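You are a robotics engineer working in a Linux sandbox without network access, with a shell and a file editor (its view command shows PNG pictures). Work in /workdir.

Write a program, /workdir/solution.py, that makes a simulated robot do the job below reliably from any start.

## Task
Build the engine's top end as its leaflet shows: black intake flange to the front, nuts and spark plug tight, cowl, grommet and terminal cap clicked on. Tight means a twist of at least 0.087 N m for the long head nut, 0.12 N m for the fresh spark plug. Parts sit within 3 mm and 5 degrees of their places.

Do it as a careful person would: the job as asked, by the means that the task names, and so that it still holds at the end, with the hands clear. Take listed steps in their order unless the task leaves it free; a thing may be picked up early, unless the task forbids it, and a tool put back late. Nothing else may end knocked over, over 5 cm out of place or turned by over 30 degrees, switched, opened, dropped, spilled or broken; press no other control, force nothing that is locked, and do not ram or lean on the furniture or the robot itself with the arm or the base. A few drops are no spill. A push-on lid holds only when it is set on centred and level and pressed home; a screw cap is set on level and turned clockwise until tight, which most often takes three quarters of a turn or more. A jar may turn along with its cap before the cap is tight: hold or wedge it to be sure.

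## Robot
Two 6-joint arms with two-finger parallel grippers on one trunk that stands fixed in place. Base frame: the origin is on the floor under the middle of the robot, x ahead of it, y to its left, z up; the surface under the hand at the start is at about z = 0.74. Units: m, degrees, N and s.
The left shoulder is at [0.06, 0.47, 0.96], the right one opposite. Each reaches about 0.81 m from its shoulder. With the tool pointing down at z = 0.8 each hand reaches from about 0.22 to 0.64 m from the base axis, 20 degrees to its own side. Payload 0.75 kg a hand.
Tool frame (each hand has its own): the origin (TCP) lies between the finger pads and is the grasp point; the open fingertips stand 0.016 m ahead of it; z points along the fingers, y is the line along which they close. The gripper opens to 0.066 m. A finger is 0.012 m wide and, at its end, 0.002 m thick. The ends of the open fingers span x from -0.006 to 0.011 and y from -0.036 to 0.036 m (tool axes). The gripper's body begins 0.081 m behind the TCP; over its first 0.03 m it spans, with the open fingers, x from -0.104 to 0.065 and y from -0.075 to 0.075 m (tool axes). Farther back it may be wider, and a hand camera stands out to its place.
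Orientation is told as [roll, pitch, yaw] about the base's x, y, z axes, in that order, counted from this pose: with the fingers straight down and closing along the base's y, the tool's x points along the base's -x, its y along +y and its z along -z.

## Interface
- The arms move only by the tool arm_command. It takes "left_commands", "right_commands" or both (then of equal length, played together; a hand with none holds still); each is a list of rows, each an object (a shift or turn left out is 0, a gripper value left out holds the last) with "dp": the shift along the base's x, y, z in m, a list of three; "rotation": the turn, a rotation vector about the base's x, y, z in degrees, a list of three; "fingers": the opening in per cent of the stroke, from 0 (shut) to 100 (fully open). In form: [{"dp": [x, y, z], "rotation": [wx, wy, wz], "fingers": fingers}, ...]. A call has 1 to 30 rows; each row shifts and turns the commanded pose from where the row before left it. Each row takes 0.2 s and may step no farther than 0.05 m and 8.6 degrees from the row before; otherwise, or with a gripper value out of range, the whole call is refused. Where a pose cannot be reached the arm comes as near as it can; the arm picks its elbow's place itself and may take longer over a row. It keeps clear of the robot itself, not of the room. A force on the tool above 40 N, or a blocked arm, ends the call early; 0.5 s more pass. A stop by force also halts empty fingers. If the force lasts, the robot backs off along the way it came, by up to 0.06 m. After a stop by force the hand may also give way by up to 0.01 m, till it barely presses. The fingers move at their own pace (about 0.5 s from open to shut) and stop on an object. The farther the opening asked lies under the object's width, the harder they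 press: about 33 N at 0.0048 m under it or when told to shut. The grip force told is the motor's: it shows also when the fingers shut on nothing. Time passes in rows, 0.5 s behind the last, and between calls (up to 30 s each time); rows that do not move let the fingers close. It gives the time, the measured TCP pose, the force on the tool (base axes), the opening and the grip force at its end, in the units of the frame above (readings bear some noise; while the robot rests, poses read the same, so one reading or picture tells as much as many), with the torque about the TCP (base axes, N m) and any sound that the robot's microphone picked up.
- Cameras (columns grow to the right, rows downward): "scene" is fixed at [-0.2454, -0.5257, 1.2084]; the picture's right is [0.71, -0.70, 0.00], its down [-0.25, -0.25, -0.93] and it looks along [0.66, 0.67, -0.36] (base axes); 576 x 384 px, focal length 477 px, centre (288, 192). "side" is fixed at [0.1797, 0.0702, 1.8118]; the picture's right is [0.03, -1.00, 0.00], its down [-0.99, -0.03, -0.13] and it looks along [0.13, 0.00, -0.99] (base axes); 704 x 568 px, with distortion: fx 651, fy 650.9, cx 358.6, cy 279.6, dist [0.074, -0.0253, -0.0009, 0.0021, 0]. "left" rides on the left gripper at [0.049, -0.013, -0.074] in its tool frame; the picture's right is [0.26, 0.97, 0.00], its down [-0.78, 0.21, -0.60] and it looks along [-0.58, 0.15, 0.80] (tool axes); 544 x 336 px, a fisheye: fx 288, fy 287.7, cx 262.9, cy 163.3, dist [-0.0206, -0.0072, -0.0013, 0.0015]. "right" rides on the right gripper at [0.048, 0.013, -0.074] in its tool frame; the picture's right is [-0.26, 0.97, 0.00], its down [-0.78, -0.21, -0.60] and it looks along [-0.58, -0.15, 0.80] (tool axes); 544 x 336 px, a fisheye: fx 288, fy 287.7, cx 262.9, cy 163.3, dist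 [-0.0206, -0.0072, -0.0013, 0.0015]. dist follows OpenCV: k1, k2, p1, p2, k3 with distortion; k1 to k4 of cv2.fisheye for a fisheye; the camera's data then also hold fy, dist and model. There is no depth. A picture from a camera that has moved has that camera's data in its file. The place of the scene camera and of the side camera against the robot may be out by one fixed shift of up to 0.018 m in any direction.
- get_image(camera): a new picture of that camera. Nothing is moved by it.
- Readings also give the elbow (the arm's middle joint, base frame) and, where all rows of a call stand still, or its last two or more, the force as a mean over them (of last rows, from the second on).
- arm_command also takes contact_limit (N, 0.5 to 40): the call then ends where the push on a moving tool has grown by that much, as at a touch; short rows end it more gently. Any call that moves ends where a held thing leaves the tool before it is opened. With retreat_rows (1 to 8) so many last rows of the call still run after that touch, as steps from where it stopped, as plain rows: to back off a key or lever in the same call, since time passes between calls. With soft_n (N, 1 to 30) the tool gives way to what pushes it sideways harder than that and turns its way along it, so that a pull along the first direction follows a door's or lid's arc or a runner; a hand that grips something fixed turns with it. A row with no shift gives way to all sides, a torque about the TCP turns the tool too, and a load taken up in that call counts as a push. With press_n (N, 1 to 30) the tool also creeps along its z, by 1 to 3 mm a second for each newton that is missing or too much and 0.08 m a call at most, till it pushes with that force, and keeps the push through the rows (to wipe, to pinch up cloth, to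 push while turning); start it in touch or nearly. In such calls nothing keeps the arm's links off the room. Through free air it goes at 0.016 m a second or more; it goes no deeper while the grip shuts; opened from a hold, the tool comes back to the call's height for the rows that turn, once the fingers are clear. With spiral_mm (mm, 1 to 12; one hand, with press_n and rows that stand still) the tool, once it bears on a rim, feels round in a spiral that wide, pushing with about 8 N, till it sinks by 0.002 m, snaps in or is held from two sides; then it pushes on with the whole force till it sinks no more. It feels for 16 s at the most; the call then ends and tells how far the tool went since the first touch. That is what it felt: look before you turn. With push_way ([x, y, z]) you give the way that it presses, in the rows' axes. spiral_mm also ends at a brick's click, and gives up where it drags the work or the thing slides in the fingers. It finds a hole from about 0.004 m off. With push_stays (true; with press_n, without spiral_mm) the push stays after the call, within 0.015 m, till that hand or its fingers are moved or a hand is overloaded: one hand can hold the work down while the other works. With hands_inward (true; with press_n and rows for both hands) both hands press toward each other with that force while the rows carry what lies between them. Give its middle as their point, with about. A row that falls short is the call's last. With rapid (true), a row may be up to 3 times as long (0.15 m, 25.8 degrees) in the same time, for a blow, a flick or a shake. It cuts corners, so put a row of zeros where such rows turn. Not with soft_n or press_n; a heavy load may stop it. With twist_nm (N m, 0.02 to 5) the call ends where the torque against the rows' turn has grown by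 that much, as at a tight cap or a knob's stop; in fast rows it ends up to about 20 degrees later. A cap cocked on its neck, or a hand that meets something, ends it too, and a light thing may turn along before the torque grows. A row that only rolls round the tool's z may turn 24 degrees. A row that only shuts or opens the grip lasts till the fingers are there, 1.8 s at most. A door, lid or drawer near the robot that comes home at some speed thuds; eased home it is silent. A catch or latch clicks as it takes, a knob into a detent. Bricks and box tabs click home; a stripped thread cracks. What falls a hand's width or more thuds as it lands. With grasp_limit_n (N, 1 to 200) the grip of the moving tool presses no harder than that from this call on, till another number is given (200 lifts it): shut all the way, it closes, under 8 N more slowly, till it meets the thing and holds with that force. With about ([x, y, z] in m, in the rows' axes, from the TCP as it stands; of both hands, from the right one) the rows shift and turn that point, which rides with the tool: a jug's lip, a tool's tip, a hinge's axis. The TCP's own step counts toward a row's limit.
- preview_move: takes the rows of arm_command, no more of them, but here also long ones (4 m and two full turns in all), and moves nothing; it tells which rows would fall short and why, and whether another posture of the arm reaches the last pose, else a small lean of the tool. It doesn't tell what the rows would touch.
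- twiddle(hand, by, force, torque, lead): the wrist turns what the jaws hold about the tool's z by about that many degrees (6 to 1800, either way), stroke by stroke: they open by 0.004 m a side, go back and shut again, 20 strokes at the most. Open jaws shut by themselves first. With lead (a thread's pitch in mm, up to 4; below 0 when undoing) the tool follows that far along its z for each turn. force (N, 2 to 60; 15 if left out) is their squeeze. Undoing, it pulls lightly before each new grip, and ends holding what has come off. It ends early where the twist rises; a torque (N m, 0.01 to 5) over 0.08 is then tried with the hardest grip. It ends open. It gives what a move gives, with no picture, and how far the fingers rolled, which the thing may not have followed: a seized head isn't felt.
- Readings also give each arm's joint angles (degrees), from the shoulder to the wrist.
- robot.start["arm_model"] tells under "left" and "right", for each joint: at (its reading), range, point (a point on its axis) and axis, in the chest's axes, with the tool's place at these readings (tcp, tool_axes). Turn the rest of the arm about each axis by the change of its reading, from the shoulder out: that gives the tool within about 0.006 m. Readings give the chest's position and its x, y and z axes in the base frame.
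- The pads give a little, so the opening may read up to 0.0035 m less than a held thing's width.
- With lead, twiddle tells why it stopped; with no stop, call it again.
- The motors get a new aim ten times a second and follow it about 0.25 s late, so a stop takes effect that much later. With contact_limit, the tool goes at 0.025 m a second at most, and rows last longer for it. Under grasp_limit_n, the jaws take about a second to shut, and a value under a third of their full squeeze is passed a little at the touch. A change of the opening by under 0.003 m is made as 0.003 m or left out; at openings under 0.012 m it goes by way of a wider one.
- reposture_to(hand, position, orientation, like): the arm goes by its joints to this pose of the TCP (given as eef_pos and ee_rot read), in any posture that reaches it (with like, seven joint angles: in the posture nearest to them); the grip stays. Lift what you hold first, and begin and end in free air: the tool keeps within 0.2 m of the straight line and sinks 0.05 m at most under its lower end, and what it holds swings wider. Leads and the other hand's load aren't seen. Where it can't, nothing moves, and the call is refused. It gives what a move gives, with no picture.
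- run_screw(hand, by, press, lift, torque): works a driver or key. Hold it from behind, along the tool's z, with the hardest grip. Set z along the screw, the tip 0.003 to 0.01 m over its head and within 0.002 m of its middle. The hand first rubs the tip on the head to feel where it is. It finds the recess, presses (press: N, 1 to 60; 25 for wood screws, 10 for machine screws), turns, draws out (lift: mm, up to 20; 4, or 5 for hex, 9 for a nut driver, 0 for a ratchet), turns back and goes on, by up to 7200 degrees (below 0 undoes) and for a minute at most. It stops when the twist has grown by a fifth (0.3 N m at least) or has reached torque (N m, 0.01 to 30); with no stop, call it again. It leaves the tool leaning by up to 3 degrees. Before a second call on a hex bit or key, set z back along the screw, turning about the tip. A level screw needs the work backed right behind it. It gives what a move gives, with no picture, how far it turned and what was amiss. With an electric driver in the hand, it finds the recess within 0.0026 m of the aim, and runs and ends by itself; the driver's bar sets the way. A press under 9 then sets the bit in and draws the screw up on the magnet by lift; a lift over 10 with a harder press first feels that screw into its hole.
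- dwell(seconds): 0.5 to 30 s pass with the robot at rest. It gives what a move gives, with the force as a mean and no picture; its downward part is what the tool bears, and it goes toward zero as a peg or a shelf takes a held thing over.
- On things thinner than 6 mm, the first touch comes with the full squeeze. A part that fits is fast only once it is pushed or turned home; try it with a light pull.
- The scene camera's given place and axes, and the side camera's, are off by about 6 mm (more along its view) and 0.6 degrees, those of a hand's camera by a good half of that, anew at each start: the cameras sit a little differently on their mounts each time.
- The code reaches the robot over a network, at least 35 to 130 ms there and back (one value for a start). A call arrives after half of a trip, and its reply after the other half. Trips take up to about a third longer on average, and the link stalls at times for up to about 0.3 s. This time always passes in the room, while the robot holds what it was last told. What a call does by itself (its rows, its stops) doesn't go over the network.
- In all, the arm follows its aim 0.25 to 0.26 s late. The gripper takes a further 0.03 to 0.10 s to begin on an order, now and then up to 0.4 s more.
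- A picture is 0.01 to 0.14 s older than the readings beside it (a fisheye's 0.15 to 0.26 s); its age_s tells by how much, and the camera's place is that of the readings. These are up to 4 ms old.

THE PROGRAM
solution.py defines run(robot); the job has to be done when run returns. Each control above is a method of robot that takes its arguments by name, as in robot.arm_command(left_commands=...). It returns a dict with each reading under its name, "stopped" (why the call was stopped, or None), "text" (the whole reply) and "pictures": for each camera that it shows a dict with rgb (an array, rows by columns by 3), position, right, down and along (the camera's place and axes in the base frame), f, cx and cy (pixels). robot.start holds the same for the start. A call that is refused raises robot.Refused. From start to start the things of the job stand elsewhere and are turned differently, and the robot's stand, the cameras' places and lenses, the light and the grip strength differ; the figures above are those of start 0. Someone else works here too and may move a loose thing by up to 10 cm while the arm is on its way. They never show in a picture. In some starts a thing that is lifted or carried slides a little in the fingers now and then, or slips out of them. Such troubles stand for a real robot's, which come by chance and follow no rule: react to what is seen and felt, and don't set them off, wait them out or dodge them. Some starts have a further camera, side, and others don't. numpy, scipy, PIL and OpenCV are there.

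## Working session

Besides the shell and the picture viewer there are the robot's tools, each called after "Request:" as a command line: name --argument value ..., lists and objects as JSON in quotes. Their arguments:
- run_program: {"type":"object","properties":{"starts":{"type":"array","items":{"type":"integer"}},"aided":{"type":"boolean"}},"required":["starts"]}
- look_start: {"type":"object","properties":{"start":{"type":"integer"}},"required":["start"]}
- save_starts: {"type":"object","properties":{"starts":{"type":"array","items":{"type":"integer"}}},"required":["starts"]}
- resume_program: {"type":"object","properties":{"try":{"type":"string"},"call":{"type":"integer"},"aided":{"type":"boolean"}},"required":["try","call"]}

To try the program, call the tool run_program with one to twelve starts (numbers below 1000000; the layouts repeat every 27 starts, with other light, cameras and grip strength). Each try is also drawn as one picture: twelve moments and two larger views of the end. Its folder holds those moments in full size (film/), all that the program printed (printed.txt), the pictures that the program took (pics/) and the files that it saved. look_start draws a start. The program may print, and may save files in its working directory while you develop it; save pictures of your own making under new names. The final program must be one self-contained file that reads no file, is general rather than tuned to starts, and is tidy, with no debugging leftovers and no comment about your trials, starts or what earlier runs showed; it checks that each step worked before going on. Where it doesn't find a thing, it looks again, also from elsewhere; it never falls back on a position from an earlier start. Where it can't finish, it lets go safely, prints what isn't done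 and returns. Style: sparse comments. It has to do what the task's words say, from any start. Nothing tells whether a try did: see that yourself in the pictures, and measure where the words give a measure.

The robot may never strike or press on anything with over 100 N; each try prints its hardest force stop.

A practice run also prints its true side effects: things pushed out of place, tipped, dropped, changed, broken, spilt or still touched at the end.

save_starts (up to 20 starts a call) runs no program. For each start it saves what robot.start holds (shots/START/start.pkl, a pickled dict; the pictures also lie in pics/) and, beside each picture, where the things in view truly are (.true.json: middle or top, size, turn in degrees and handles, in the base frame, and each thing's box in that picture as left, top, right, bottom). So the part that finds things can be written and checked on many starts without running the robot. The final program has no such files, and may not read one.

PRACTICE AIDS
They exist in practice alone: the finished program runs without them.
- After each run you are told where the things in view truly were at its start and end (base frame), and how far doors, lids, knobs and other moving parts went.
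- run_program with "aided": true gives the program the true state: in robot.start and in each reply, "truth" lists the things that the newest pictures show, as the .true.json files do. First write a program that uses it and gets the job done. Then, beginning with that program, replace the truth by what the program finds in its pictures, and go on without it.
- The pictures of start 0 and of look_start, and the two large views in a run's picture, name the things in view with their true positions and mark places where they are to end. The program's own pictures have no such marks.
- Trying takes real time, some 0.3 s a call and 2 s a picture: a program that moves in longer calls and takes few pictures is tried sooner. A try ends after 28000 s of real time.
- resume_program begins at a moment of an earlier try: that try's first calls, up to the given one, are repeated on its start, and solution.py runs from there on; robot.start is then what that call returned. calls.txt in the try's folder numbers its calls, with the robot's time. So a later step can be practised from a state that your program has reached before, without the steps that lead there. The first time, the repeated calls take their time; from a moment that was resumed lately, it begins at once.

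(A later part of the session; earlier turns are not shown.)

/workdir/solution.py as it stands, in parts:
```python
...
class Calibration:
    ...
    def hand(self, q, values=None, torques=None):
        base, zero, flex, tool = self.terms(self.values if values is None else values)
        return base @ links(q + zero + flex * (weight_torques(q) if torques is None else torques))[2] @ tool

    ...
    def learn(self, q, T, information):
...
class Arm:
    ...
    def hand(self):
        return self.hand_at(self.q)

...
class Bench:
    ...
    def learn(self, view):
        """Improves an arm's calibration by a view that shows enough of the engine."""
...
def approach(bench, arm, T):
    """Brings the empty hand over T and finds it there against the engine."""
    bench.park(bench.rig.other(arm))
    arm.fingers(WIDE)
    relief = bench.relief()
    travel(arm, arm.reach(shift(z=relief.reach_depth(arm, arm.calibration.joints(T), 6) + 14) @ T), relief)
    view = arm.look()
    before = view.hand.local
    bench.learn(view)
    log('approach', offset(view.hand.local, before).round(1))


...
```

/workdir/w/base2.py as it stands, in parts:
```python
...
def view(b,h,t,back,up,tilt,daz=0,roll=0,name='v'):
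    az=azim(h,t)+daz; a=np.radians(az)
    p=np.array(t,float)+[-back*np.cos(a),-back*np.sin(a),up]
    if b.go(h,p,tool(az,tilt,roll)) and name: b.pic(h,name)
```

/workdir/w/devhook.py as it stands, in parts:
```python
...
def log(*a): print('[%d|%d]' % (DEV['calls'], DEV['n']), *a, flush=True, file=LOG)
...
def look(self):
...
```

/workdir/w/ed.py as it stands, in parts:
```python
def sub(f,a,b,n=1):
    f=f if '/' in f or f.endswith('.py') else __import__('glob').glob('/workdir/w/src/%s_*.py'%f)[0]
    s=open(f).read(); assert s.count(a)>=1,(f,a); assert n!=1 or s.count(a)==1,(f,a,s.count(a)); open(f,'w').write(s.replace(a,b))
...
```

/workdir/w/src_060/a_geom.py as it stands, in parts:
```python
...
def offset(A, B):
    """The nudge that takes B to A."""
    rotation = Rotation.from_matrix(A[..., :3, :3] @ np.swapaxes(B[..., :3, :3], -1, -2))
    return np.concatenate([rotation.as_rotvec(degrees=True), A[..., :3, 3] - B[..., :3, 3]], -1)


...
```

```bash
cd /workdir && python w/sm.py 62 605 606 607 608 609 610 587; for s in "600 601" "603 604"; do for t in $s; do grep PINCH runs/062_start$t/log.txt; done | sed 's/.*PINCH //' | awk '{k=$1$2$3" "$5; n[k]++; if($6=="ok")o[k]++} END{for(k in n)print k,o[k]+0,n[k]}' | sort; done; grep -h "PINCH.* no " runs/062_start60[0134]/log.txt | cut -c1-120
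```

```text
587(20): 1 3 13h 14
605(11): 0<slipped from fingers@283>++ 1 2<slipped from fingers@571>++ 3 4+<upset fingers missed@948> 5<upset slipped from@1043> 6+
606(12): 0+ 1 2<slipped from fingers@542>++ 3 4+ 5+ 6+
607(13): 1 3<hem "solution.py", line@343> 8<fingers missed@388>+ 9+ 13<no longer where@599>+hhhhh<not on its@761>+<not on its@843>+<not on its@925>+hhh<not on its@1042>+<not on its@1122>+ 14hhhhhhh<does not go@1286>
608(14): 1 3<slipped from fingers@291>+ 8++ 9<no longer where@586>+ 13h<not on its@753>+<not on its@842>+<not on its@920>+<slipped from fingers@952><not on its@968>+<no longer where@993>+<no longer where@1136>+<no longer where@1157>+FAIL 14hh<has turned in@1435>
609(15):<no arm can@223><no longer where@419>
610(16):<no arm can@208><no longer where@403><slipped from fingers@472>
(0,3,6) 0 7 7
(0,3,6) 12 4 5
(0,3,6) 26 4 6
(0,3,6) 6 2 2
(0,3,None) 0 6 6
(0,3,None) 12 4 6
(0,3,None) 26 4 6
(0,3,None) 6 1 2
(5,3,6) 0 8 8
(5,3,6) 12 6 6
(5,3,6) 26 4 5
(5,3,6) 6 1 1
(5,3,None) 0 7 7
(5,3,None) 12 4 5
(5,3,None) 26 4 5
(5,3,None) 6 2 2
(0,1.6,None) 12 4 5
(0,1.6,None) 18 3 3
(0,1.6,None) 26 6 6
(0,1.6,None) 34 1 1
(0,1.6,None) 6 2 2
(0,1.8,3) 12 5 5
(0,1.8,3) 18 5 5
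(0,1.8,3) 26 5 5
(0,1.8,3) 6 2 2
(5,1.8,1.5) 12 5 5
(5,1.8,1.5) 18 3 3
(5,1.8,1.5) 26 7 7
(5,1.8,1.5) 6 2 2
(5,1.8,3) 12 5 5
(5,1.8,3) 18 3 3
(5,1.8,3) 26 6 7
(5,1.8,3) 34 1 1
(5,1.8,3) 6 2 2
[1835|199] PINCH (0, 3, None) tilt 6 no the washer slipped from the fingers
[893|119] PINCH (0, 3, None) tilt 12 no the fingers missed the washer
[902|121] PINCH (0, 3, 6) tilt 12 no the washer is no longer where it was
[949|128] PINCH (5, 3, None) tilt 12 no the washer slipped from the fingers
[1162|151] PINCH (5, 3, 6) tilt 26 no the fingers missed the washer
[1171|153] PINCH (0, 3, None) tilt 26 no the washer is no longer where it was
[1202|159] PINCH (0, 3, 6) tilt 26 no the washer is no longer where it was
[1326|174] PINCH (0, 3, None) tilt 12 no the fingers missed the washer
[1475|189] PINCH (0, 3, None) tilt 26 no the washer slipped from the fingers
[1527|196] PINCH (0, 3, 6) tilt 26 no the fingers missed the washer
[1553|199] PINCH (5, 3, None) tilt 26 no the washer slipped from the fingers
[1966|183] PINCH (5, 1.8, 3) tilt 26 no the base gasket slipped from the fingers
[885|103] PINCH (0, 1.6, None) tilt 12 no the base gasket slipped from the fingers
```

```bash
cd /workdir && cat w/lg.sh; for s in 609 610; do echo; grep -E "stale|TROUBLE|set down|THINGS|plan" runs/062_start$s/log.txt | cut -c1-200 | sed "s/'washer', //g; s/'//g"; done; tail -32 runs/062_start602/log.txt | head -12 | cut -c1-220
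```

```text
#!/bin/bash
# lg.sh [run] [start]: log of a run, squeezed
cd /workdir; if [ -n "$1" ]; then d=$(ls -d runs/$(printf %03d $1)_start${2:-*} | head -1); else d=$(ls -dt runs/* | head -1); fi; echo $d
sed -E 's/np.float64//g; s/array//g; s/\.0\]/]/g; s/([0-9]\.[0-9]{2})[0-9]+/\1/g; s/ +/ /g; s/\[ /[/g; s/ \]/]/g; s/([0-9])\.([] ,])/\1\2/g; s/-0([] ,])/0\1/g; s/([^0-9])0\./\1./g; s/anchors/A/; s/ hand \[[^]]*\]//; s/measure/M/; s/ yaw -?0//' $d/log.txt | cut -c1-200

[204|49] === stale barrel onto cowl [  11. -253.   21.]
[204|49] plan barrel left cost inf direct inf pick inf way 0 w 58 end 1 tilt 60 
[223|53] plan barrel left cost inf direct inf pick inf way 0 w 58 end 1 tilt 60 
[223|53] TROUBLE no arm can take the barrel
[223|53] THINGS [barrel, base gasket, copper gasket, head, grommet, gasket rails, washer rack, plug block, terminal cap, spark plug, nut, nut, nut, nut, washer,
[223|53] === stale nut onto grommet [119. -43.   6.]
[223|53] plan nut right cost 140 direct inf pick 22 way 31 w 10 end 1 tilt 48 stage [133. -38.   0.] lean 0
[234|55] plan nut right cost 140 direct inf pick 22 way 31 w 10 end 1 tilt 48 stage [133. -38.   0.] lean 0
[263|57] set down [ 0.8 -0.1 -0.6  3.3  1.5  7.3] F [-4. -2.  9.] miss [3.3 1.5 7.3]
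[267|57] THINGS [barrel, base gasket, copper gasket, head, gasket rails, washer rack, plug block, terminal cap, spark plug, nut, nut, nut, nut, 
[368|79] === stale terminal cap onto cowl [ -58. -278.   22.]
[368|79] plan terminal cap right cost 51 direct inf pick 2 way 24 w 17.4 end 0 tilt 6 stage [ -78. -248.    0.] lean 0
[377|81] plan terminal cap right cost 51 direct inf pick 2 way 24 w 17.4 end 0 tilt 6 stage [ -78. -248.    0.] lean 0
[404|83] set down [ 0.1  0.   0.2  0.7 -1.   0.5] F [-5. -6.  9.] miss [ 0.7 -1.   0.5]
[408|83] THINGS [barrel, base gasket, copper gasket, head, gasket rails, washer rack, plug block, terminal cap, spark plug, nut, nut, nut, nut, 
[408|83] === stale nut onto head [-15. 263.  13.]
[408|83] plan nut left cost 645 direct inf pick 607 way 74 w 10 end 1 tilt 24 stage [ -0. 241.   0.] lean 0
[419|85] TROUBLE the nut is no longer where it was
[419|85] THINGS [barrel, base gasket, copper gasket, gasket rails, washer rack, plug block, terminal cap, spark plug, nut, nut, nut, grom
[419|85] === stale head onto terminal cap [ -77. -249.   16.]
[513|107] plan head left cost 143 direct inf pick 49 way 275 w 58.0 end 0 tilt 42 stage [ -65. -234.    0.] lean 0
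[524|109] plan head left cost 143 direct inf pick 49 way 275 w 58.0 end 0 tilt 42 stage [ -65. -234.    0.] lean 0
[555|111] set down [-0.7  0.   0.5  1.8 -1.6  3.4] F [-3.  3.  8.] miss [ 1.8 -1.6  3.4]
[560|111] THINGS [barrel, base gasket, copper gasket, gasket rails, washer rack, plug block, spark plug, nut, nut, nut, grommet, head, 

[188|45] === stale barrel onto cowl [ -19. -280.   21.]
[188|45] plan barrel left cost inf direct inf pick inf way 0 w 58 end 2 tilt 60 
[208|49] plan barrel left cost inf direct inf pick 1336 way 0 w 58 end 2 tilt 60 
[208|49] TROUBLE no arm can take the barrel
[208|49] THINGS [barrel, base gasket, copper gasket, head, grommet, gasket rails, washer rack, plug block, terminal cap, spark plug, nut, nut, nut, nut, washer,
[208|49] === stale nut onto grommet [  96. -152.    6.]
[208|49] plan nut right cost 52 direct inf pick 7 way 26 w 10 end 1 tilt 18 stage [ 110. -147.    0.] lean 0
[219|51] plan nut right cost 53 direct inf pick 7 way 26 w 10 end 1 tilt 18 stage [ 110. -147.    0.] lean 0
[249|53] set down [ 0.4 -0.8  0.2  4.   2.   5.8] F [-1. -2.  9.] miss [4.  2.  5.8]
[253|53] THINGS [barrel, base gasket, copper gasket, head, gasket rails, washer rack, plug block, terminal cap, spark plug, nut, nut, nut, nut, 
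[354|75] === stale terminal cap onto cowl [ -19. -280.   21.]
[354|75] plan terminal cap right cost 44 direct inf pick 0 way 23 w 17.4 end 0 tilt 0 stage [ -39. -250.    0.] lean 0
[363|77] plan terminal cap right cost 44 direct inf pick 0 way 23 w 17.4 end 0 tilt 0 stage [ -39. -250.    0.] lean 0
[390|79] set down [ 0.1  0.   0.  -0.2  1.4 -0.3] F [-6. -2. 10.] miss [-0.2  1.4 -0.3]
[394|79] THINGS [barrel, base gasket, copper gasket, head, gasket rails, washer rack, plug block, terminal cap, spark plug, nut, nut, nut, nut, 
[394|79] === stale nut onto head [-100.   41.   13.]
[394|79] plan nut right cost 307 direct inf pick 249 way 68 w 10 end 1 tilt 12 stage [-85.  19.   0.] lean 0
[403|81] TROUBLE the nut is no longer where it was
[403|81] THINGS [barrel, base gasket, copper gasket, gasket rails, washer rack, plug block, terminal cap, spark plug, nut, nut, nut, grom
[403|81] === stale head onto terminal cap [ -38. -248.   16.]
[434|87] plan head right cost 44 direct inf pick 3 way 53 w 22.0 end 0 tilt 6 stage [ -26. -233.    0.] lean 0
[443|89] plan head right cost 46 direct inf pick 4 way 53 w 22.0 end 0 tilt 6 stage [ -26. -233.    0.] lean 0
[472|91] TROUBLE the head slipped from the fingers
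[476|91] THINGS [barrel, base gasket, copper gasket, gasket rails, washer rack, plug block, spark plug, nut, nut, nut, grommet]
[188|45] found nut [(np.float64(0.79), array([-119., -282.,    5.]), 89), (np.float64(0.69), array([-105., -236.,    8.]), 1), (np.float64(0.64), array([-75., -42.,   8.]), 2), (np.float64(0.57), array([-111., -161.,    
[188|45] found washer [(np.float64(1.0), array([-151., -278.,    7.]), 4), (np.float64(1.0), array([-155., -247.,   16.]), 3), (np.float64(0.98), array([-161., -172.,    7.]), 5), (np.float64(0.92), array([-155., -203., 
[188|45] === upset washer 0 (0,)
[188|45] upset cost 213.98224895789485 [  86. -236.    0.]
[197|47] examine washer right [(np.float64(0.95), array([-0.37, -0.26,  0.03]), 1)] TRUE[-151. -278.    7.] err[-0.1 -0.5 -0.2] yaw -0 tilt 0
[201|48] last look 0.91/69 [-0.  -0.   0.   0.2 -0.  -0.1] TRUE[-151. -278.    7.] err[-0.2 -0.5 -0.1] yaw -0 tilt 0
[211|48] land 2 [-0.3  0.  -0.1] [0.6 0.3 1.3] q2 118 lively 5.9 F [-4. -3.  6.]
[214|48] gap 12.6 for 14 force 6.7 miss [ 0.3  0.5 -0.6]
[222|48] land 0 [ 0.4 -0.2 -0.1] [ 1.5 -1.2  1.3] q2 46 lively 5.4 F [-6. -3.  3.]
[222|48] set down [ 0.1 -0.2 -0.1  1.5 -1.2  0.3] F [-6. -3.  3.] miss [ 1.5 -1.2  0.3]
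[236|50] examine washer right [] TRUE[  69. -303.    1.] err[18.8 66.1 -0.2] yaw 0 tilt 0
[236|50] Traceback (most recent call last):
```

```bash
cd /workdir && for s in 607 608; do echo; w/lg.sh 62 $s | grep -E "hem|TROUBLE|set down|plan|deliver|gap .* for" | sed -n '/hem/,/deliver 13/p' | cut -c1-170; done; w/lg.sh 62 587 | sed -n '/deliver 14/,$p' | cut -c1-170;  w/lg.sh 62 607 | sed -n '/deliver 14/,$p' | grep -E "gap .* for| M " | head -4 | cut -c1-190
```

```text
[328|77] === hem cowl -28.39 [-90 -204 0] [-90 -159 5]
[343|80] TROUBLE hem "solution.py", line 2595, in hem
[343|80] === deliver 8 nut t=416 real 533
[343|80] plan nut right cost 26 direct 26 pick 24 way 30 w 10 end 1 tilt 42 
[352|82] plan nut right cost 28 direct 28 pick 26 way 30 w 10 end 1 tilt 42 
[384|83] gap 18.5 for 10 force 1.1 miss [2.2 1 4.8]
[388|83] TROUBLE the fingers missed the nut 
[388|83] === deliver 8 nut t=463 real 586
[388|83] plan nut left cost 15 direct 15 pick 14 way 29 w 10 end 1 tilt 36 
[399|85] plan nut left cost 14 direct 14 pick 12 way 29 w 10 end 1 tilt 36 
[410|86] gap 9.2 for 10 force 32.9 miss [-1.5 -.3 -.2]
[443|94] === hem grommet -15.48 [-75 -133 0] [-90 -159 5]
[464|97] gap 36.1 for 41.8 force 4.1 miss [1.5 -.8 .7]
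[473|98] set down [.1 -.1 .1 .1 .8 -1.2] F [-4 -3 0] miss [.1 .8 -1.2]
[477|98] === deliver 9 nut t=569 real 687
[477|98] plan nut right cost 628 direct 628 pick 595 way 82 w 10 end 1 tilt 72 
[486|100] plan nut right cost 534 direct 534 pick 501 way 82 w 10 end 1 tilt 72 
[486|100] plan grommet right cost 42 direct inf pick 0 way 10 w 41.8 end 0 tilt 0 stage [-174 -28 0] lean 0
[495|102] plan grommet right cost 42 direct inf pick 0 way 10 w 41.8 end 0 tilt 0 stage [-174 -28 0] lean 0
[506|103] gap 37.2 for 41.8 force 3.1 miss [0 .7 -.1]
[516|104] set down [0 -.1 .1 .1 .3 -1.2] F [-2 -6 0] miss [.1 .3 -1.2]
[520|104] === deliver 9 nut t=627 real 747
[520|104] plan nut right cost 66 direct 66 pick 33 way 82 w 10 end 1 tilt 72 
[529|106] plan nut right cost 66 direct 66 pick 33 way 82 w 10 end 1 tilt 72 
[553|107] gap 9.0 for 10 force 32.9 miss [-.3 1.1 .2]
[588|115] === deliver 13 cowl t=706 real 832

[366|84] === hem cowl .24 [-62 -259 0] [-103 -259 8]
[387|87] gap 36.0 for 37.6 force 27.6 miss [.7 -.6 .1]
[396|88] set down [-.2 -.1 -.2 .5 -.3 -.7] F [-4 -2 1] miss [.5 -.3 -.7]
[400|88] === deliver 8 nut t=485 real 671
[400|88] plan nut right cost 474 direct inf pick 428 way 27 w 10 end 1 tilt 24 stage [-174 -4 0] lean 0
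[409|90] plan nut right cost 468 direct inf pick 423 way 27 w 10 end 1 tilt 24 stage [-174 -4 0] lean 0
[409|90] plan cowl right cost 60 direct inf pick 14 way 121 w 37.6 end 0 tilt 36 stage [-174 56 0] lean 0
[418|92] plan cowl right cost 60 direct inf pick 14 way 121 w 37.6 end 0 tilt 36 stage [-174 56 0] lean 0
[432|93] gap 36.0 for 37.6 force 27.8 miss [0 .4 .3]
[445|94] set down [.1 -.2 .2 .7 .2 0] F [-3 -6 2] miss [.7 .2 0]
[449|94] === deliver 8 nut t=545 real 728
[449|94] plan nut right cost 50 direct inf pick 4 way 25 w 10 end 1 tilt 12 stage [-87 -124 0] lean 0
[458|96] plan nut right cost 50 direct inf pick 4 way 25 w 10 end 1 tilt 12 stage [-87 -124 0] lean 0
[469|97] gap 9.2 for 10 force 27.3 miss [-.4 .6 .2]
[481|98] set down [.1 -.4 0 1.8 -.8 .4] F [-5 -4 3] miss [1.8 -.8 .4]
[485|98] === deliver 8 nut t=585 real 765
[485|98] plan nut left cost 12 direct 12 pick 10 way 28 w 10 end 1 tilt 30 
[496|100] plan nut left cost 15 direct 15 pick 13 way 28 w 10 end 1 tilt 30 
[507|101] gap 9.9 for 10 force 28.4 miss [-.3 -.2 -.9]
[539|109] === hem grommet 23.06 [-108 -168 0] [-93 -194 8]
[563|112] gap 37.0 for 41.8 force 2.4 miss [.2 .7 -.2]
[573|113] set down [.2 -.1 -.3 .4 -.1 -1.3] F [-5 -3 3] miss [.4 -.1 -1.3]
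[577|113] === deliver 9 nut t=694 real 870
[577|113] plan nut right cost 425 direct 425 pick 423 way 31 w 10 end 1 tilt 48 
[586|115] TROUBLE the nut is no longer where it was 
[586|115] === deliver 9 nut t=706 real 879
[603|119] plan nut right cost 24 direct 24 pick 22 way 31 w 10 end 1 tilt 48 
[612|121] plan nut right cost 26 direct 26 pick 24 way 31 w 10 end 1 tilt 48 
[623|122] gap 9.2 for 10 force 27.8 miss [.2 .1 -.2]
[655|130] === deliver 13 cowl t=785 real 952
[433|94] === deliver 14 grommet t=513 real 759
[433|94] plan grommet right cost 23 direct 23 pick 23 way 18 w 41.8 end 0 tilt 48 
[442|96] examine grommet right [((.88), ([-.58, -.06, .74]), 1)] TRUE[131 -169 7] err[.3 -.2 -.5] tilt 0
[442|96] plan grommet right cost 21 direct 21 pick 21 way 17 w 41.8 end 0 tilt 42 
[446|97] last look .66/122 [0 .1 0 .4 .1 -.7] TRUE[131 -169 7] err[.3 0 -.6] tilt 0
[455|97] land 2 [-.4 .5 -.1] [.3 -.2 -.3] q2 59 lively 5.9 F [-5 -3 2]
[456|97] gap 36.6 for 41.8 force 3.9 miss [.5 .1 -.2]
[460|97] watch [200 30 -103 -40] 55
[465|99] M .36/95 .52/106 A .74 .82 grip [-.8 -.2 1.4 -.5 .4 .9] at [-1.4 .3 213.5] lean 1.5 gap 36.6 F [7 7 0] TRUE[-2 -1 220] err[.7 1.2 1] tilt 0
[470|101] M .57/100 .82/117 A .74 .79 grip [.8 0 -1.4 .8 -.4 -1.5] at [-1.7 -1.7 181.7] lean 1.6 gap 40.8 F [0 1 0] TRUE[-2 -1 189] err[.2 -.5 .2] tilt 1
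[470|101] hover 0
[477|101] land 2 [.3 .2 .1] [.2 .2 -.2] q2 54 lively 5.4 F [-6 -5 0]
[480|103] M .82/85 .89/114 A .72 .78 grip [-.7 .9 -.3 .1 0 -.2] at [-.6 -.1 173.3] lean 1.3 gap 40.8 F [-4 -4 -1] TRUE[0 0 180] err[-.5 .1 .8] tilt 1
[488|105] check grommet .87 [0 .3 1.4] lean .4 yaw 47 TRUE[0 0 180] err[-.8 .2 .4] tilt 0
[488|105] best tool left 15 yaw 315 tilt 30
[495|106] approach [-.5 0 .8 -1 0 -.9]
[504|106] land 2 [0 .2 -.5] [.8 0 1.9] q2 49 lively 5.3 F [-4 5 1]
[504|106] press [.8 0 .9] [-4 5 1] 1
[505|106] press [.2 .7 .6] [4 -3 8] 1
[506|106] press [.3 .8 .4] [0 1 13] 1
[507|106] SOUND {} ['heard: snap']
[507|106] press [.6 1.1 -.9] [0 0 16] 2
[508|106] press [.6 1.1 -1] [8 -8 26] 2
[512|106] doubt .00 [0 .3 0] 0
[524|108] check grommet .88 [0 0 .2] lean .5 yaw 46 TRUE[-1 0 179] err[.2 0 .2] tilt 0
[1204|244] gap 37.4 for 41.8 force 3.5 miss [.6 .1 .3]
[1213|246] M .38/104 .48/108 A .18 .60 grip [.5 -.2 -.2 -1.1 -.1 .7] at [2.1 .5 210.4] lean 1.1 gap 37.3 F [-2 2 -1] TRUE[1 1 219] err[1.3 -.4 -1.1] tilt 0
[1218|248] M .79/108 .73/108 A .36 .61 grip [-2 -1.2 -1.5 .5 .3 -.5] at [2.7 3.3 185.4] lean 1.7 gap 41.1 F [3 -3 0] TRUE[1 2 194] err[1.5 1.3 -1.1] tilt 1
[1224|250] M .79/106 .78/92 A .35 .64 grip [-.3 .5 -.7 0 0 -.2] at [3 .6 177] lean .1 gap 41.1 F [-4 4 1] TRUE[2 -1 186] err[1 1.6 -1.5] tilt 1
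```

```bash
cd /workdir && cat > w/build.sh <<'E'
#!/bin/bash
# build.sh [exp file]: dev build; without an argument the final program
cd /workdir
if [ -n "$1" ]; then cat w/src/[a-y]_*.py w/devhook.py "$@" > solution.py
else cat w/src/[a-y]_*.py | grep -vE '^\s*(log|shot)\(' > solution.py; fi
python -c "import ast;ast.parse(open('solution.py').read())"
E
cd w && python - <<'E'
from ed import *
sub('m',"""    view = arm.look()
    before = view.hand.local
    bench.learn(view)
    log('approach', offset(view.hand.local, before).round(1))
""","""    bench.learn(arm.look())
""")
E
cd .. && w/build.sh && python w/lint.py && wc solution.py && awk 'length>140' solution.py | wc -l; awk '{print length}' solution.py | sort -n | tail -3; cat w/src/a_geom.py w/src/h_start.py
```

```text
unused: ['run']
  2339  14571 115480 solution.py
8
149
150
150
"""Builds the top end of a small engine with two arms and their hand cameras.

Lengths are in mm. The world frame stands on the table under the cylinder's axis, x toward the leaflet.
"""
from functools import cached_property, lru_cache
from itertools import islice

import cv2
import numpy as np
from scipy.ndimage import maximum_filter
from scipy.optimize import least_squares
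from scipy.spatial.transform import Rotation


class Trouble(Exception):
    """A step did not go as it should."""


class Missing(Trouble):
    """A part is nowhere to be seen."""


MISHAPS = Trouble, ArithmeticError, LookupError, ValueError, cv2.error


# ---------------------------------------------------------------- poses

def shift(x=0.0, y=0.0, z=0.0):
    T = np.eye(4)
    T[:3, 3] = x, y, z
    return T


def turn(axis, degrees):
    a = np.radians(degrees)
    T = np.zeros(np.shape(a) + (4, 4)) + np.eye(4)
    i, j = {'x': (1, 2), 'y': (2, 0), 'z': (0, 1)}[axis]
    T[..., i, i] = T[..., j, j] = np.cos(a)
    T[..., j, i] = np.sin(a)
    T[..., i, j] = -np.sin(a)
    return T


def inverse(T):
    return np.linalg.inv(T)


def carry(T, points):
    return np.asarray(points) @ np.swapaxes(T[..., :3, :3], -1, -2) + (T[:3, 3] if T.ndim == 2 else T[..., None, :3, 3])


def nudged(T, d):
    """T turned about its own origin by d[:3] (degrees) and shifted by d[3:], both in the parent's axes."""
    out = T.copy()
    out[:3, :3] = cv2.Rodrigues(np.radians(np.array(d[:3], float)))[0] @ T[:3, :3]
    out[:3, 3] += d[3:]
    return out


def offset(A, B):
    """The nudge that takes B to A."""
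    rotation = Rotation.from_matrix(A[..., :3, :3] @ np.swapaxes(B[..., :3, :3], -1, -2))
    return np.concatenate([rotation.as_rotvec(degrees=True), A[..., :3, 3] - B[..., :3, 3]], -1)


def norm(v):
    return np.sqrt(np.einsum('...i,...i->...', v, v))


def unit(v):
    return v / (norm(v)[..., None] + 1e-12)


def heading(v):
    return np.degrees(np.arctan2(v[..., 1], v[..., 0]))


def lean(T):
    """Angle between a pose's z and the upright."""
    return np.degrees(np.arccos(np.clip(T[..., 2, 2], -1, 1)))


def wrapped(degrees, period=360.0):
    return (degrees + period / 2) % period - period / 2


DOWN = turn('y', 180)
EVERY_15 = turn('z', np.arange(0, 360, 15))
LEANS = np.array([turn('z', way) @ turn('y', angle) @ turn('z', -way) for angle in range(25) for way in range(0, 360, 45)])


# ---------------------------------------------------------------- arm geometry, from the shoulder

UPPER_ARM, ELBOW_SET, FOREARM, HAND = 300.0, 59.55, 300.0, 199.72
JOINT_LOW = np.array([-170, -95, 25, -165, 12, -168])
JOINT_HIGH = np.array([170, 68, 165, 165, 121, 168])


def links(q):
    """Poses of the elbow, the wrist and the tool."""
    q = np.moveaxis(np.asarray(q, float), -1, 0)
    elbow = turn('z', q[0]) @ turn('y', q[1]) @ shift(ELBOW_SET, 0, UPPER_ARM) @ turn('y', q[2])
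    wrist = elbow @ shift(z=FOREARM) @ turn('z', q[3]) @ turn('y', q[4])
    return elbow, wrist, wrist @ turn('z', q[5]) @ shift(z=HAND)


def joints_for(T):
    """Joint angles for tool poses, elbow up and wrist bent forward; the arm is stretched where they are out of reach."""
    w = T[..., :3, 3] - HAND * T[..., :3, 2]
    upper, bend = np.hypot(UPPER_ARM, ELBOW_SET), np.arctan2(ELBOW_SET, UPPER_ARM)
    c = (norm(w) ** 2 - upper ** 2 - FOREARM ** 2) / (2 * upper * FOREARM)
    e = np.arccos(np.clip(c, -1, 1))
    q0 = heading(w)
    q1 = np.degrees(np.arctan2(norm(w[..., :2]), w[..., 2])
                    - np.arctan2(FOREARM * np.sin(e), upper + FOREARM * np.cos(e)) - bend)
    q2 = np.degrees(e + bend)
    M = turn('y', -q1 - q2) @ turn('z', -q0) @ T
    return np.stack([q0, q1, q2, heading(M[..., :2, 2]), lean(M),
                     np.degrees(np.arctan2(M[..., 2, 1], -M[..., 2, 0]))], -1)


def joint_margin(q):
    return np.minimum(q - JOINT_LOW, JOINT_HIGH - q).min(-1)


def weight_torques(q):
    """Rough torque of the arm's own weight on each joint, N m."""
    q = np.asarray(q, float)
    elbow, wrist, tool = links(q)
    e, w = elbow[..., :3, 3], wrist[..., :3, 3]
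    hand = (tool @ [-10, 0, -90, 1])[..., :3]
    masses = [(1, 0.8, 0.7 * e), (2, 0.75, 0.45 * e + 0.55 * w), (5, 0.75, hand)]
    joints = [(1, 0 * e, elbow[..., :3, 1]), (2, e, elbow[..., :3, 1]), (3, e, elbow[..., :3, 2]), (4, w, wrist[..., :3, 1])]
    out = np.zeros_like(q)
    for j, origin, axis in joints:
        for last, mass, centre in masses:
            if last >= j:
                arm = centre - origin
                out[..., j] += mass * 9.81e-3 * (arm[..., 0] * axis[..., 1] - arm[..., 1] * axis[..., 0])
    return out


# ---------------------------------------------------------------- getting to know the arms

def fit_fingers(arm):
    """Finds where the camera truly sits against the fingers."""
    views = []
    for gap in WIDE, 34:
        arm.fingers(gap)
        views.append(arm.look())
    arm.fingers(WIDE)
    hand = Frame(np.eye(4))
    camera, pairs = Frame(arm.mount, parent=hand), []
    for view in views:
        view.camera = camera
        view.clear[3:-3, 3:-3] = True
        pairs.append((view, Frame(np.eye(4), finger_lines(view.gap), hand)))
    best, expected = (0.0, arm.mount), {camera: (arm.mount, spread(1.0, 4.0))}
    for guess in sorted(box_grid(4, 12, 8, 12).reshape(-1, 3), key=norm):
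        camera.local = shift(*guess) @ arm.mount
        support, _ = refine(pairs, expected, reaches=(24, 18, 14, 10, 8, 6, 4, 3, 2, 1.5, 1.5))
        best = max(best, (share(support), camera.local), key=lambda b: b[0])
        if best[0] > 0.85:
            break
    if best[0] > 0.7:
        arm.mount = best[1]
    return best[0] > 0.7


def fit_view(view, bodies, blockers=(), reach=6, turns=(0,)):
    """Corrects the hand's pose in a view by things whose places are known. Gives the support and the information."""
    start, best = view.hand.local, None
    edges = np.concatenate([np.c_[carry(b.pose, e[:, :3]), e[:, 3:] @ b.pose[:3, :3].T]
                            for b in bodies for e in [view.outline(b, list(bodies) + list(blockers))]])
    if len(edges) < 30:
        return 0.0, np.zeros((6, 6))
    middle, eye, shifts = edges[:, :3].mean(0), view.eye, square_grid(reach).reshape(-1, 2)

    def swung(T, rotation):
        return shift(*eye) @ nudged(np.eye(4), np.r_[rotation, 0, 0, 0]) @ shift(*-eye) @ T
    for angle in turns:
        view.hand.local = swung(start, unit(middle - eye) * angle)
        scores, here = view.matches(np.eye(4), edges, shifts), view.project(middle)
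        if best is None or scores.max() > best[0]:
            there = here + shifts[scores.argmax()]
            best = scores.max(), swung(view.hand.local, np.degrees(np.cross(view.ray(there), view.ray(here))))
    view.hand.local = best[1]
    loose = spread(reach / 8, reach / 3)
    reaches = (8, 6, 5) * (reach > 20) + (4, 3, 2, 1.5, 1.5)
    support, information = refine([(view, b) for b in bodies], {view.hand: (start, loose)}, blockers, reaches)
    return share(support), information


def camera_poses(arm, target, distances, elevations, azimuths, rolls):
    """Hand poses whose camera has the target just clear of the fingertips, and the numbers that made each."""
    grid = np.stack(np.meshgrid(distances, elevations, azimuths, rolls, indexing='ij'), -1).reshape(-1, 4)
    way = unit(TIP + [8, 0, 10] - arm.mount[:3, 3])
    aim = np.eye(4)
    aim[:3, :3] = np.array([np.cross([0, 1, 0], way), np.cross(way, np.cross([0, 1, 0], way)), way])
    aim[:3, :3] = unit(aim[:3, :3])
    back = np.zeros((len(grid), 4, 4)) + np.eye(4)
    back[:, 2, 3] = -grid[:, 0]
    return tool_pose(target, grid[:, 2], 90 - grid[:, 1], grid[:, 3]) @ back @ aim @ shift(*-arm.mount[:3, 3]), grid


def aim(arm, target, distance, elevation, azimuth, roll=0):
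    """Looks at the target from above all things, as nearly from there as the arm can."""
    azimuth += heading(np.subtract(target, arm.base[:3, 3]))
    poses, grid = camera_poses(arm, target, distance + np.array([0, 30, 60]), elevation + np.arange(-24, 25, 6),
                               azimuth + np.arange(-20, 21, 10), [roll])
    Q = arm.calibration.joints(poses)
    cost = norm((grid - [distance, elevation, azimuth, roll]) / [3, 1, 1, 1])
    cost[(joint_margin(Q) < 4) | (poses[:, 2, 3] < STUD_TOP + 45)] = np.inf
    if np.isinf(cost.min()):
        return None
    sweep(arm, arc(arm.q, Q[cost.argmin()]))
    return arm.look()


def blue_patches(view):
    """Middle and size of each blue patch on the table, the largest first."""
    _, red, blue = np.moveaxis(view.tints, -1, 0)
    mask = ((blue - red > 0.75) & (blue > 0.35) & view.clear).astype(np.uint8)
    count, labels = cv2.connectedComponents(cv2.dilate(mask, np.ones((15, 15), np.uint8)))
    for k in np.argsort(-np.bincount(labels[mask > 0], minlength=count))[:4]:
        uv = np.argwhere((labels == k) & (mask > 0))[:, ::-1]
        if len(uv) > 120:
            middle, size, _ = cv2.minAreaRect(view.on_level(uv, 5)[:, :2].astype(np.float32))
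            if norm(np.array(middle)) < 240:
                yield np.array(middle), size


def find_engine(arm, engine, distance):
    """Sets the world frame by the engine on its blue plate."""
    targets, tried = [(0, 20), (-60, -80), (-60, 120), (80, -80), (80, 120)], []
    while targets:
        tried.append(targets.pop(0))
        view = aim(arm, (*tried[-1], 0), distance, 55, 0)
        for middle, size in blue_patches(view) if view else []:
            if norm(np.subtract(tried, middle)).min() > 20:
                targets.insert(0, middle)
            if 85 < min(size) and max(size) < 165:
                start, moved = view.hand.local, shift(*[9.75, 0] - middle)
                view.hand.local = moved @ start
                support, information = fit_view(view, [engine], reach=30, turns=np.arange(-12, 13, 3))
                if support > 0.55:
                    arm.calibration = Calibration(moved @ arm.calibration.shoulder)
                    arm.calibration.learn(view.q, view.hand.local, information)
                    return True
                view.hand.local = start
    return False


def calibrate(arm, engine):
    for place in ((300, 55, 0, 0), (260, 65, 30, 0), (260, 60, -30, 0), (240, 75, 0, 60), (240, 75, 0, -60), (230, 45, 20, 20),
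                  (230, 40, -25, -20), (210, 55, 45, 0), (300, 35, 0, 0), (210, 55, -45, 0), (190, 50, 0, 0)):
        view = aim(arm, (0, 0, 85), *place)
        if view:
            early = len(arm.calibration.sights) < 6
            support, information = fit_view(view, [engine], reach=40 if early else 12, turns=np.arange(-6, 7, 3) if early else (0,))
            if support > 0.6:
                arm.calibration.learn(view.q, view.hand.local, information)
    return len(arm.calibration.sights) >= 7
```

```bash
cd /workdir && cat w/src/g_find.py
```

```text
# ---------------------------------------------------------------- finding things

CELL = 2
GROUND = np.stack(np.meshgrid(*[np.arange(c, c + n, CELL) for c, n in zip(Relief.CORNER, Relief.SIZE)], indexing='ij'), -1)


def cell(point):
    return tuple(np.clip(np.round((point[:2] - Relief.CORNER) / CELL).astype(int), 0, np.array(GROUND.shape[:2]) - 1))


def footprints(views):
    """The cells of the table that the views show, and those of them where something stands."""
    seen, bare = np.zeros((2,) + GROUND.shape[:2])
    for view in views:
        near = norm(GROUND - view.eye[:2]) < 330
        points = np.c_[GROUND[near], np.full(near.sum(), 3)]
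        uv, weight = view.project(points), norm(points - view.eye) ** -2.0
        seen[near] += weight * view.shows(uv)
        bare[near] += weight * view.at(view.bare, uv)
    return seen > 0, (seen > 0) & (bare <= 0.35 * seen)


def covered(bodies, margin=0):
    mask = np.zeros(GROUND.shape[:2], np.uint8)
    for body in bodies:
        for solid in body.shape.solids:
            cells = (carry(body.pose, solid.corners)[:, :2] - Relief.CORNER) / CELL
            cv2.fillConvexPoly(mask, cv2.convexHull(np.round(cells[:, ::-1]).astype(np.int32)), 1)
    return widened(mask, margin // CELL) > 0


def neighbours(bodies, point, reach=130):
    return [body for body in bodies if norm(body.pose[:2, 3] - point[:2]) < reach]


def views_of(part, views, bodies, count):
    """The nearest views that show the middle of a part. Only the engine can hide a big one."""
    point = part.middle
    around = point + np.r_[np.eye(3), -np.eye(3)] * 4
    blockers = neighbours(bodies if part.kind.radius < 15 else neighbours(bodies, np.zeros(2), 10), point, 110)
    views = (view for view in sorted(views, key=lambda view: norm(view.eye - point)) if view.shows(view.project(around)).all())
    views = list(islice((view for view in views if not any(hidden(body, around[2:3], view.eye).any() for body in blockers)), count))
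    return [view for view in views if norm(view.eye - point) < 1.6 * norm(views[0].eye - point) + 30]


def play(kind):
    return min(7 + kind.radius / 5, 14)


def box_grid(step, *reaches):
    return np.stack(np.meshgrid(*[square_grid(reach, step)[0, :, 1] for reach in reaches], indexing='ij'), -1)


def slid(part, views, blockers, grid, lenient=0.0, far=1e6):
    """Shifts a part to the point of this grid where its edges match the views best, and not too far. Gives that match."""
    total, count, axes = np.zeros(grid.shape[:3]), 10, (part.pose @ inverse(part.local))[:3, :3]
    for view in views:
        edges = view.outline(part, blockers)
        if len(edges) > 8:
            here, *moved = view.project(part.middle + np.r_[np.zeros((1, 3)), axes.T])
            scores = view.matches(part.pose, edges, grid @ (moved - here))
            total += len(edges) * (scores + lenient * (maximum_filter(scores, 3) - scores))
            count += len(edges)
    best = (total / count - norm(grid) / far).argmax()
    part.local = shift(*grid.reshape(-1, 3)[best]) @ part.local
    return total.flat[best] / count


def search(part, views, blockers, guesses, grid, loose):
    """Finds a part near one of these poses, the nearer to the first the likelier. Gives the share of its edges that show."""
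    pairs, reaches = [(view, part) for view in views], (7, 5, 4, 3, 2, 2) * (part.kind is not WASHER) + (1.5, 1.5)
    far = 3.6 * max(part.kind.radius, part.kind.height) if part.parent else 150

    def doubt():
        return norm(offset(part.local, guesses[0]) / spread(300, far))

    def fitted(guess):
        part.local = guess
        support = share(refine(pairs, {part: (guess, loose)}, blockers, reaches)[0])
        return support - doubt(), support, part.local

    def moved(guess):
        part.local = guess
        return slid(part, views, blockers, grid, far=1.5 * far) - doubt() / 1.5, part.local
    fits = [fitted(guesses[0])]
    if part.parent is None or fits[0][0] < part.kind.sure + 0.2:
        fits += [fitted(pose) for _, pose in sorted(map(moved, guesses), key=lambda m: -m[0])[:5]]
    _, support, part.local = max(fits, key=lambda f: f[0] - (part.parent is not None and not between_pads(part.shape, f[2], views[0].gap)))
    return support


def fit(part, views, blockers, loose, reach=0, anchors=()):
    """Fits a resting part to the views. Gives the share of its edges that they confirm."""
    free = {view.hand: (view.hand.local, spread(0.12, 0.5)) for view in views}
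    free[part] = part.local, loose
    pairs = dict.fromkeys((view, body) for view in views for body in [part, *anchors])
    support, _ = refine(pairs, free, blockers, (9, 7, 6, 5)[4 - reach:] + (4, 3, 2, 1.5, 1.5))
    return share({pair: value for pair, value in support.items() if pair[1] is part})


def has_its_colour(part, views):
    """Whether the middling colour just inside a part's edges is that of its kind."""
    tints = [np.zeros((1, 3))]
    for view in views:
        edges = view.outline(part)
        P = carry(part.pose, edges[:, :3])
        side = unit(np.cross(P - view.eye, edges[:, 3:] @ part.pose[:3, :3].T))
        P = np.r_[P + 1.5 * side, P - 1.5 * side]
        tints.append(view.at(view.tints, view.project(P[hidden(part, P + 60 * unit(P - view.eye), view.eye)])))
    wanted = part.kind.tint
    return (np.abs(np.median(np.concatenate(tints), 0) - wanted) < [0.7, 0.15, 0.12] + [0, 0.3, 0.45] * np.abs(wanted)).all()


def mark_evidence(part, views, blockers):
    """Above 0 where the views show a part's mark on the side where its frame has it."""
    place, reverse, weights, level = MARKS[part.kind]
    total = 0.0
    for side, T in (1, part.pose @ place), (-1, part.pose @ reverse @ place):
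        spot = carry(T, [(x, y, 0) for x, y in circle(2, count=4)])
        for view in views:
            facing, uv = unit(view.eye - T[:3, 3]) @ T[:3, 2], view.project(spot)
            if facing > 0.3 and view.shows(uv).all() and not any(hidden(b, spot, view.eye).any() for b in blockers if b is not part):
                total += side * facing * np.clip(view.at(view.tints, uv).mean(0) @ weights - level, -0.3, 0.6)
    return total


def placements(kind, rests, ground):
    """Every place where a thing of this kind could rest on these cells, roughly."""
    half = int(max(kind.radius, kind.height) / CELL) + 2
    i, j = cell(np.zeros(2))
    for rest in rests:
        outline = covered([Part(kind, rest)])[i - half:i + half + 1, j - half:j + half + 1].astype(np.float32)
        cover = cv2.filter2D(ground.astype(np.float32), -1, outline / outline.sum(), borderType=cv2.BORDER_CONSTANT)
        points, cover = GROUND[cover > 0.5], cv2.GaussianBlur(cover, (0, 0), 2)[cover > 0.5]
        while len(points):
            point = points[cover.argmax()]
            yield shift(*point) @ rest
            others = np.abs(points - point).max(1) > 1.3 * play(kind)
            others &= (cover > min(cover.max() - 0.1, 0.62 if kind.lies else 1)) | (norm(points - point) > 0.8 * half * CELL)
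            points, cover = points[others], cover[others]


def rests_on(part, relief):
    """Whether a small part would lie on what is under it, neither sunk into it nor in the air."""
    points = carry(part.pose, part.shape.corners * [0.6, 0.6, 1])
    return part.kind.radius > 15 or relief.depth(points, 0) < 2.5 and relief.depth(points - [0, 0, 4 + part.kind.height / 8], 0) > 0


def draped(kind, poses, relief):
    """These poses let down onto the relief, each leaning as far as that brings its middle lower. Those that would topple are left out."""
    leans, points = LEANS[::1 if kind.radius > 15 else 5], kind.shape.edges[::len(kind.shape.edges) // 90 + 1, :3]
    for T in poses:
        middle = shift(*carry(T, [0, 0, kind.height / 2]))
        leaning = middle @ leans @ inverse(middle) @ T
        rises = relief.depth(carry(leaning, points) - [0, 0, 50], 0) - 50
        if lean(leans[rises.argmin()]) < 22.5:
            yield shift(z=rises.min()) @ leaning[rises.argmin()]


def perched(kind, poses, relief):
    """These poses raised to each height that the relief has round them."""
    for T in poses:
        around = carry(T, [0, 0, kind.height / 2]) * [1, 1, 0] + box_grid(2, 6, 6, 0).reshape(-1, 1, 3)
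        heights, counts = np.unique(relief.depth(around, 0).round(), return_counts=True)
        yield from (shift(z=z) @ T for z in heights[counts > 5])


def detect(kind, poses, views, bodies, allowed, count=1):
    """The best things of this kind that the views show near these poses, each with the share of its edges that show."""
    parts, grid = [Part(kind, pose) for pose in poses], box_grid(play(kind) / 11.01, play(kind), play(kind), 0)

    def match(part, looks):
        return slid(part, views_of(part, views, bodies, looks), neighbours(bodies, part.middle, 90) * (kind is RAILS), grid, 0.5)
    if len(parts) > 300 * count:
        parts = sorted(parts, key=lambda part: -match(Part(kind, part.pose), 1))[:150 * count]
    fitted, hands = [], [view.hand.local for view in views]
    for part in sorted(parts, key=lambda part: -match(part, 3))[:100 * count]:
        if len(fitted) < 6 + 5 * count and sum(norm(part.middle - other.middle) < 8 for _, other in fitted) < 5 and allowed(part):
            seen_by = views_of(part, views, bodies, 4)
            loose = spread([6, 6, 5] if kind.height < 3 else [1.5, 1.5, 5], [3, 3, 0.6])
            fitted.append((fit(part, seen_by, neighbours(bodies, part.middle), loose) if seen_by else 0, part))
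            for view, hand in zip(views, hands):
                view.hand.local = hand
    best = []
    for support, part in sorted(fitted, key=lambda f: -f[0]):
        if support > part.sure and allowed(part) and all(norm((part.middle - other.middle)[:2]) > 1.5 * kind.radius for _, other in best):
            best.append((support, part))
    return best[:count]


def opened(mask, radius):
    disc = cv2.getStructuringElement(cv2.MORPH_ELLIPSE, (2 * (radius // CELL) + 1,) * 2)
    return cv2.morphologyEx(mask.astype(np.uint8), cv2.MORPH_OPEN, disc) > 0


def without_shadows(taken, known):
    """The taken cells but for the known ones and the scraps that hang on to these."""
    labels = cv2.connectedComponents(opened(taken & ~known, 4).astype(np.uint8))[1]
    scraps = np.unique(labels[widened(known.astype(np.uint8), 2) > 0])
    scraps = scraps[(scraps > 0) & (np.bincount(labels.ravel())[scraps] < 300)]
    return taken & ~known & ~np.isin(labels, scraps)


def bulky(taken):
    """The cells of things that are much bigger than a nut."""
    labels = cv2.connectedComponents(opened(taken, 4).astype(np.uint8))[1]
    return (labels > 0) & (np.bincount(labels.ravel())[labels] > 400)


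def behind_the_rim(taken):
    x, y = np.moveaxis(GROUND, -1, 0)
    rim = (taken[:, np.abs(y[0]) < 300].mean(1) > 0.8) & (x[:, 0] < -180)
    return x > x[rim, 0].max(initial=-999)


def on_table(taken):
    """The cells that belong neither to the table's surroundings nor to a leaflet."""
    vast = cv2.morphologyEx(taken.astype(np.uint8), cv2.MORPH_OPEN, np.ones((41, 61), np.uint8))
    return (widened(vast, 7) == 0) & behind_the_rim(taken)


def clutter_heights(unknown, body_front):
    """Heights to keep above, for cells that hold unknown things: wider things count as higher, and leaflets lean back."""
    x = GROUND[..., 0]
    things = (opened(unknown, 4) & behind_the_rim(unknown)).astype(np.uint8)
    heights = np.where(things, np.minimum(8 + 2.3 * CELL * cv2.distanceTransform(things, cv2.DIST_L2, 3), 60), -0.5)
    walls = cv2.morphologyEx(things * (x > 100), cv2.MORPH_CLOSE, np.ones((1, 41), np.uint8))
    walls = np.maximum.accumulate(cv2.morphologyEx(walls, cv2.MORPH_OPEN, np.ones((11, 61), np.uint8)), 0)
    heights = np.where(walls, np.clip(2.3 * CELL * np.cumsum(walls, 0), heights, 280), heights)
    heights[x < body_front] = 98
    return np.kron(heights, np.ones((CELL, CELL))).astype(np.float32)
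```

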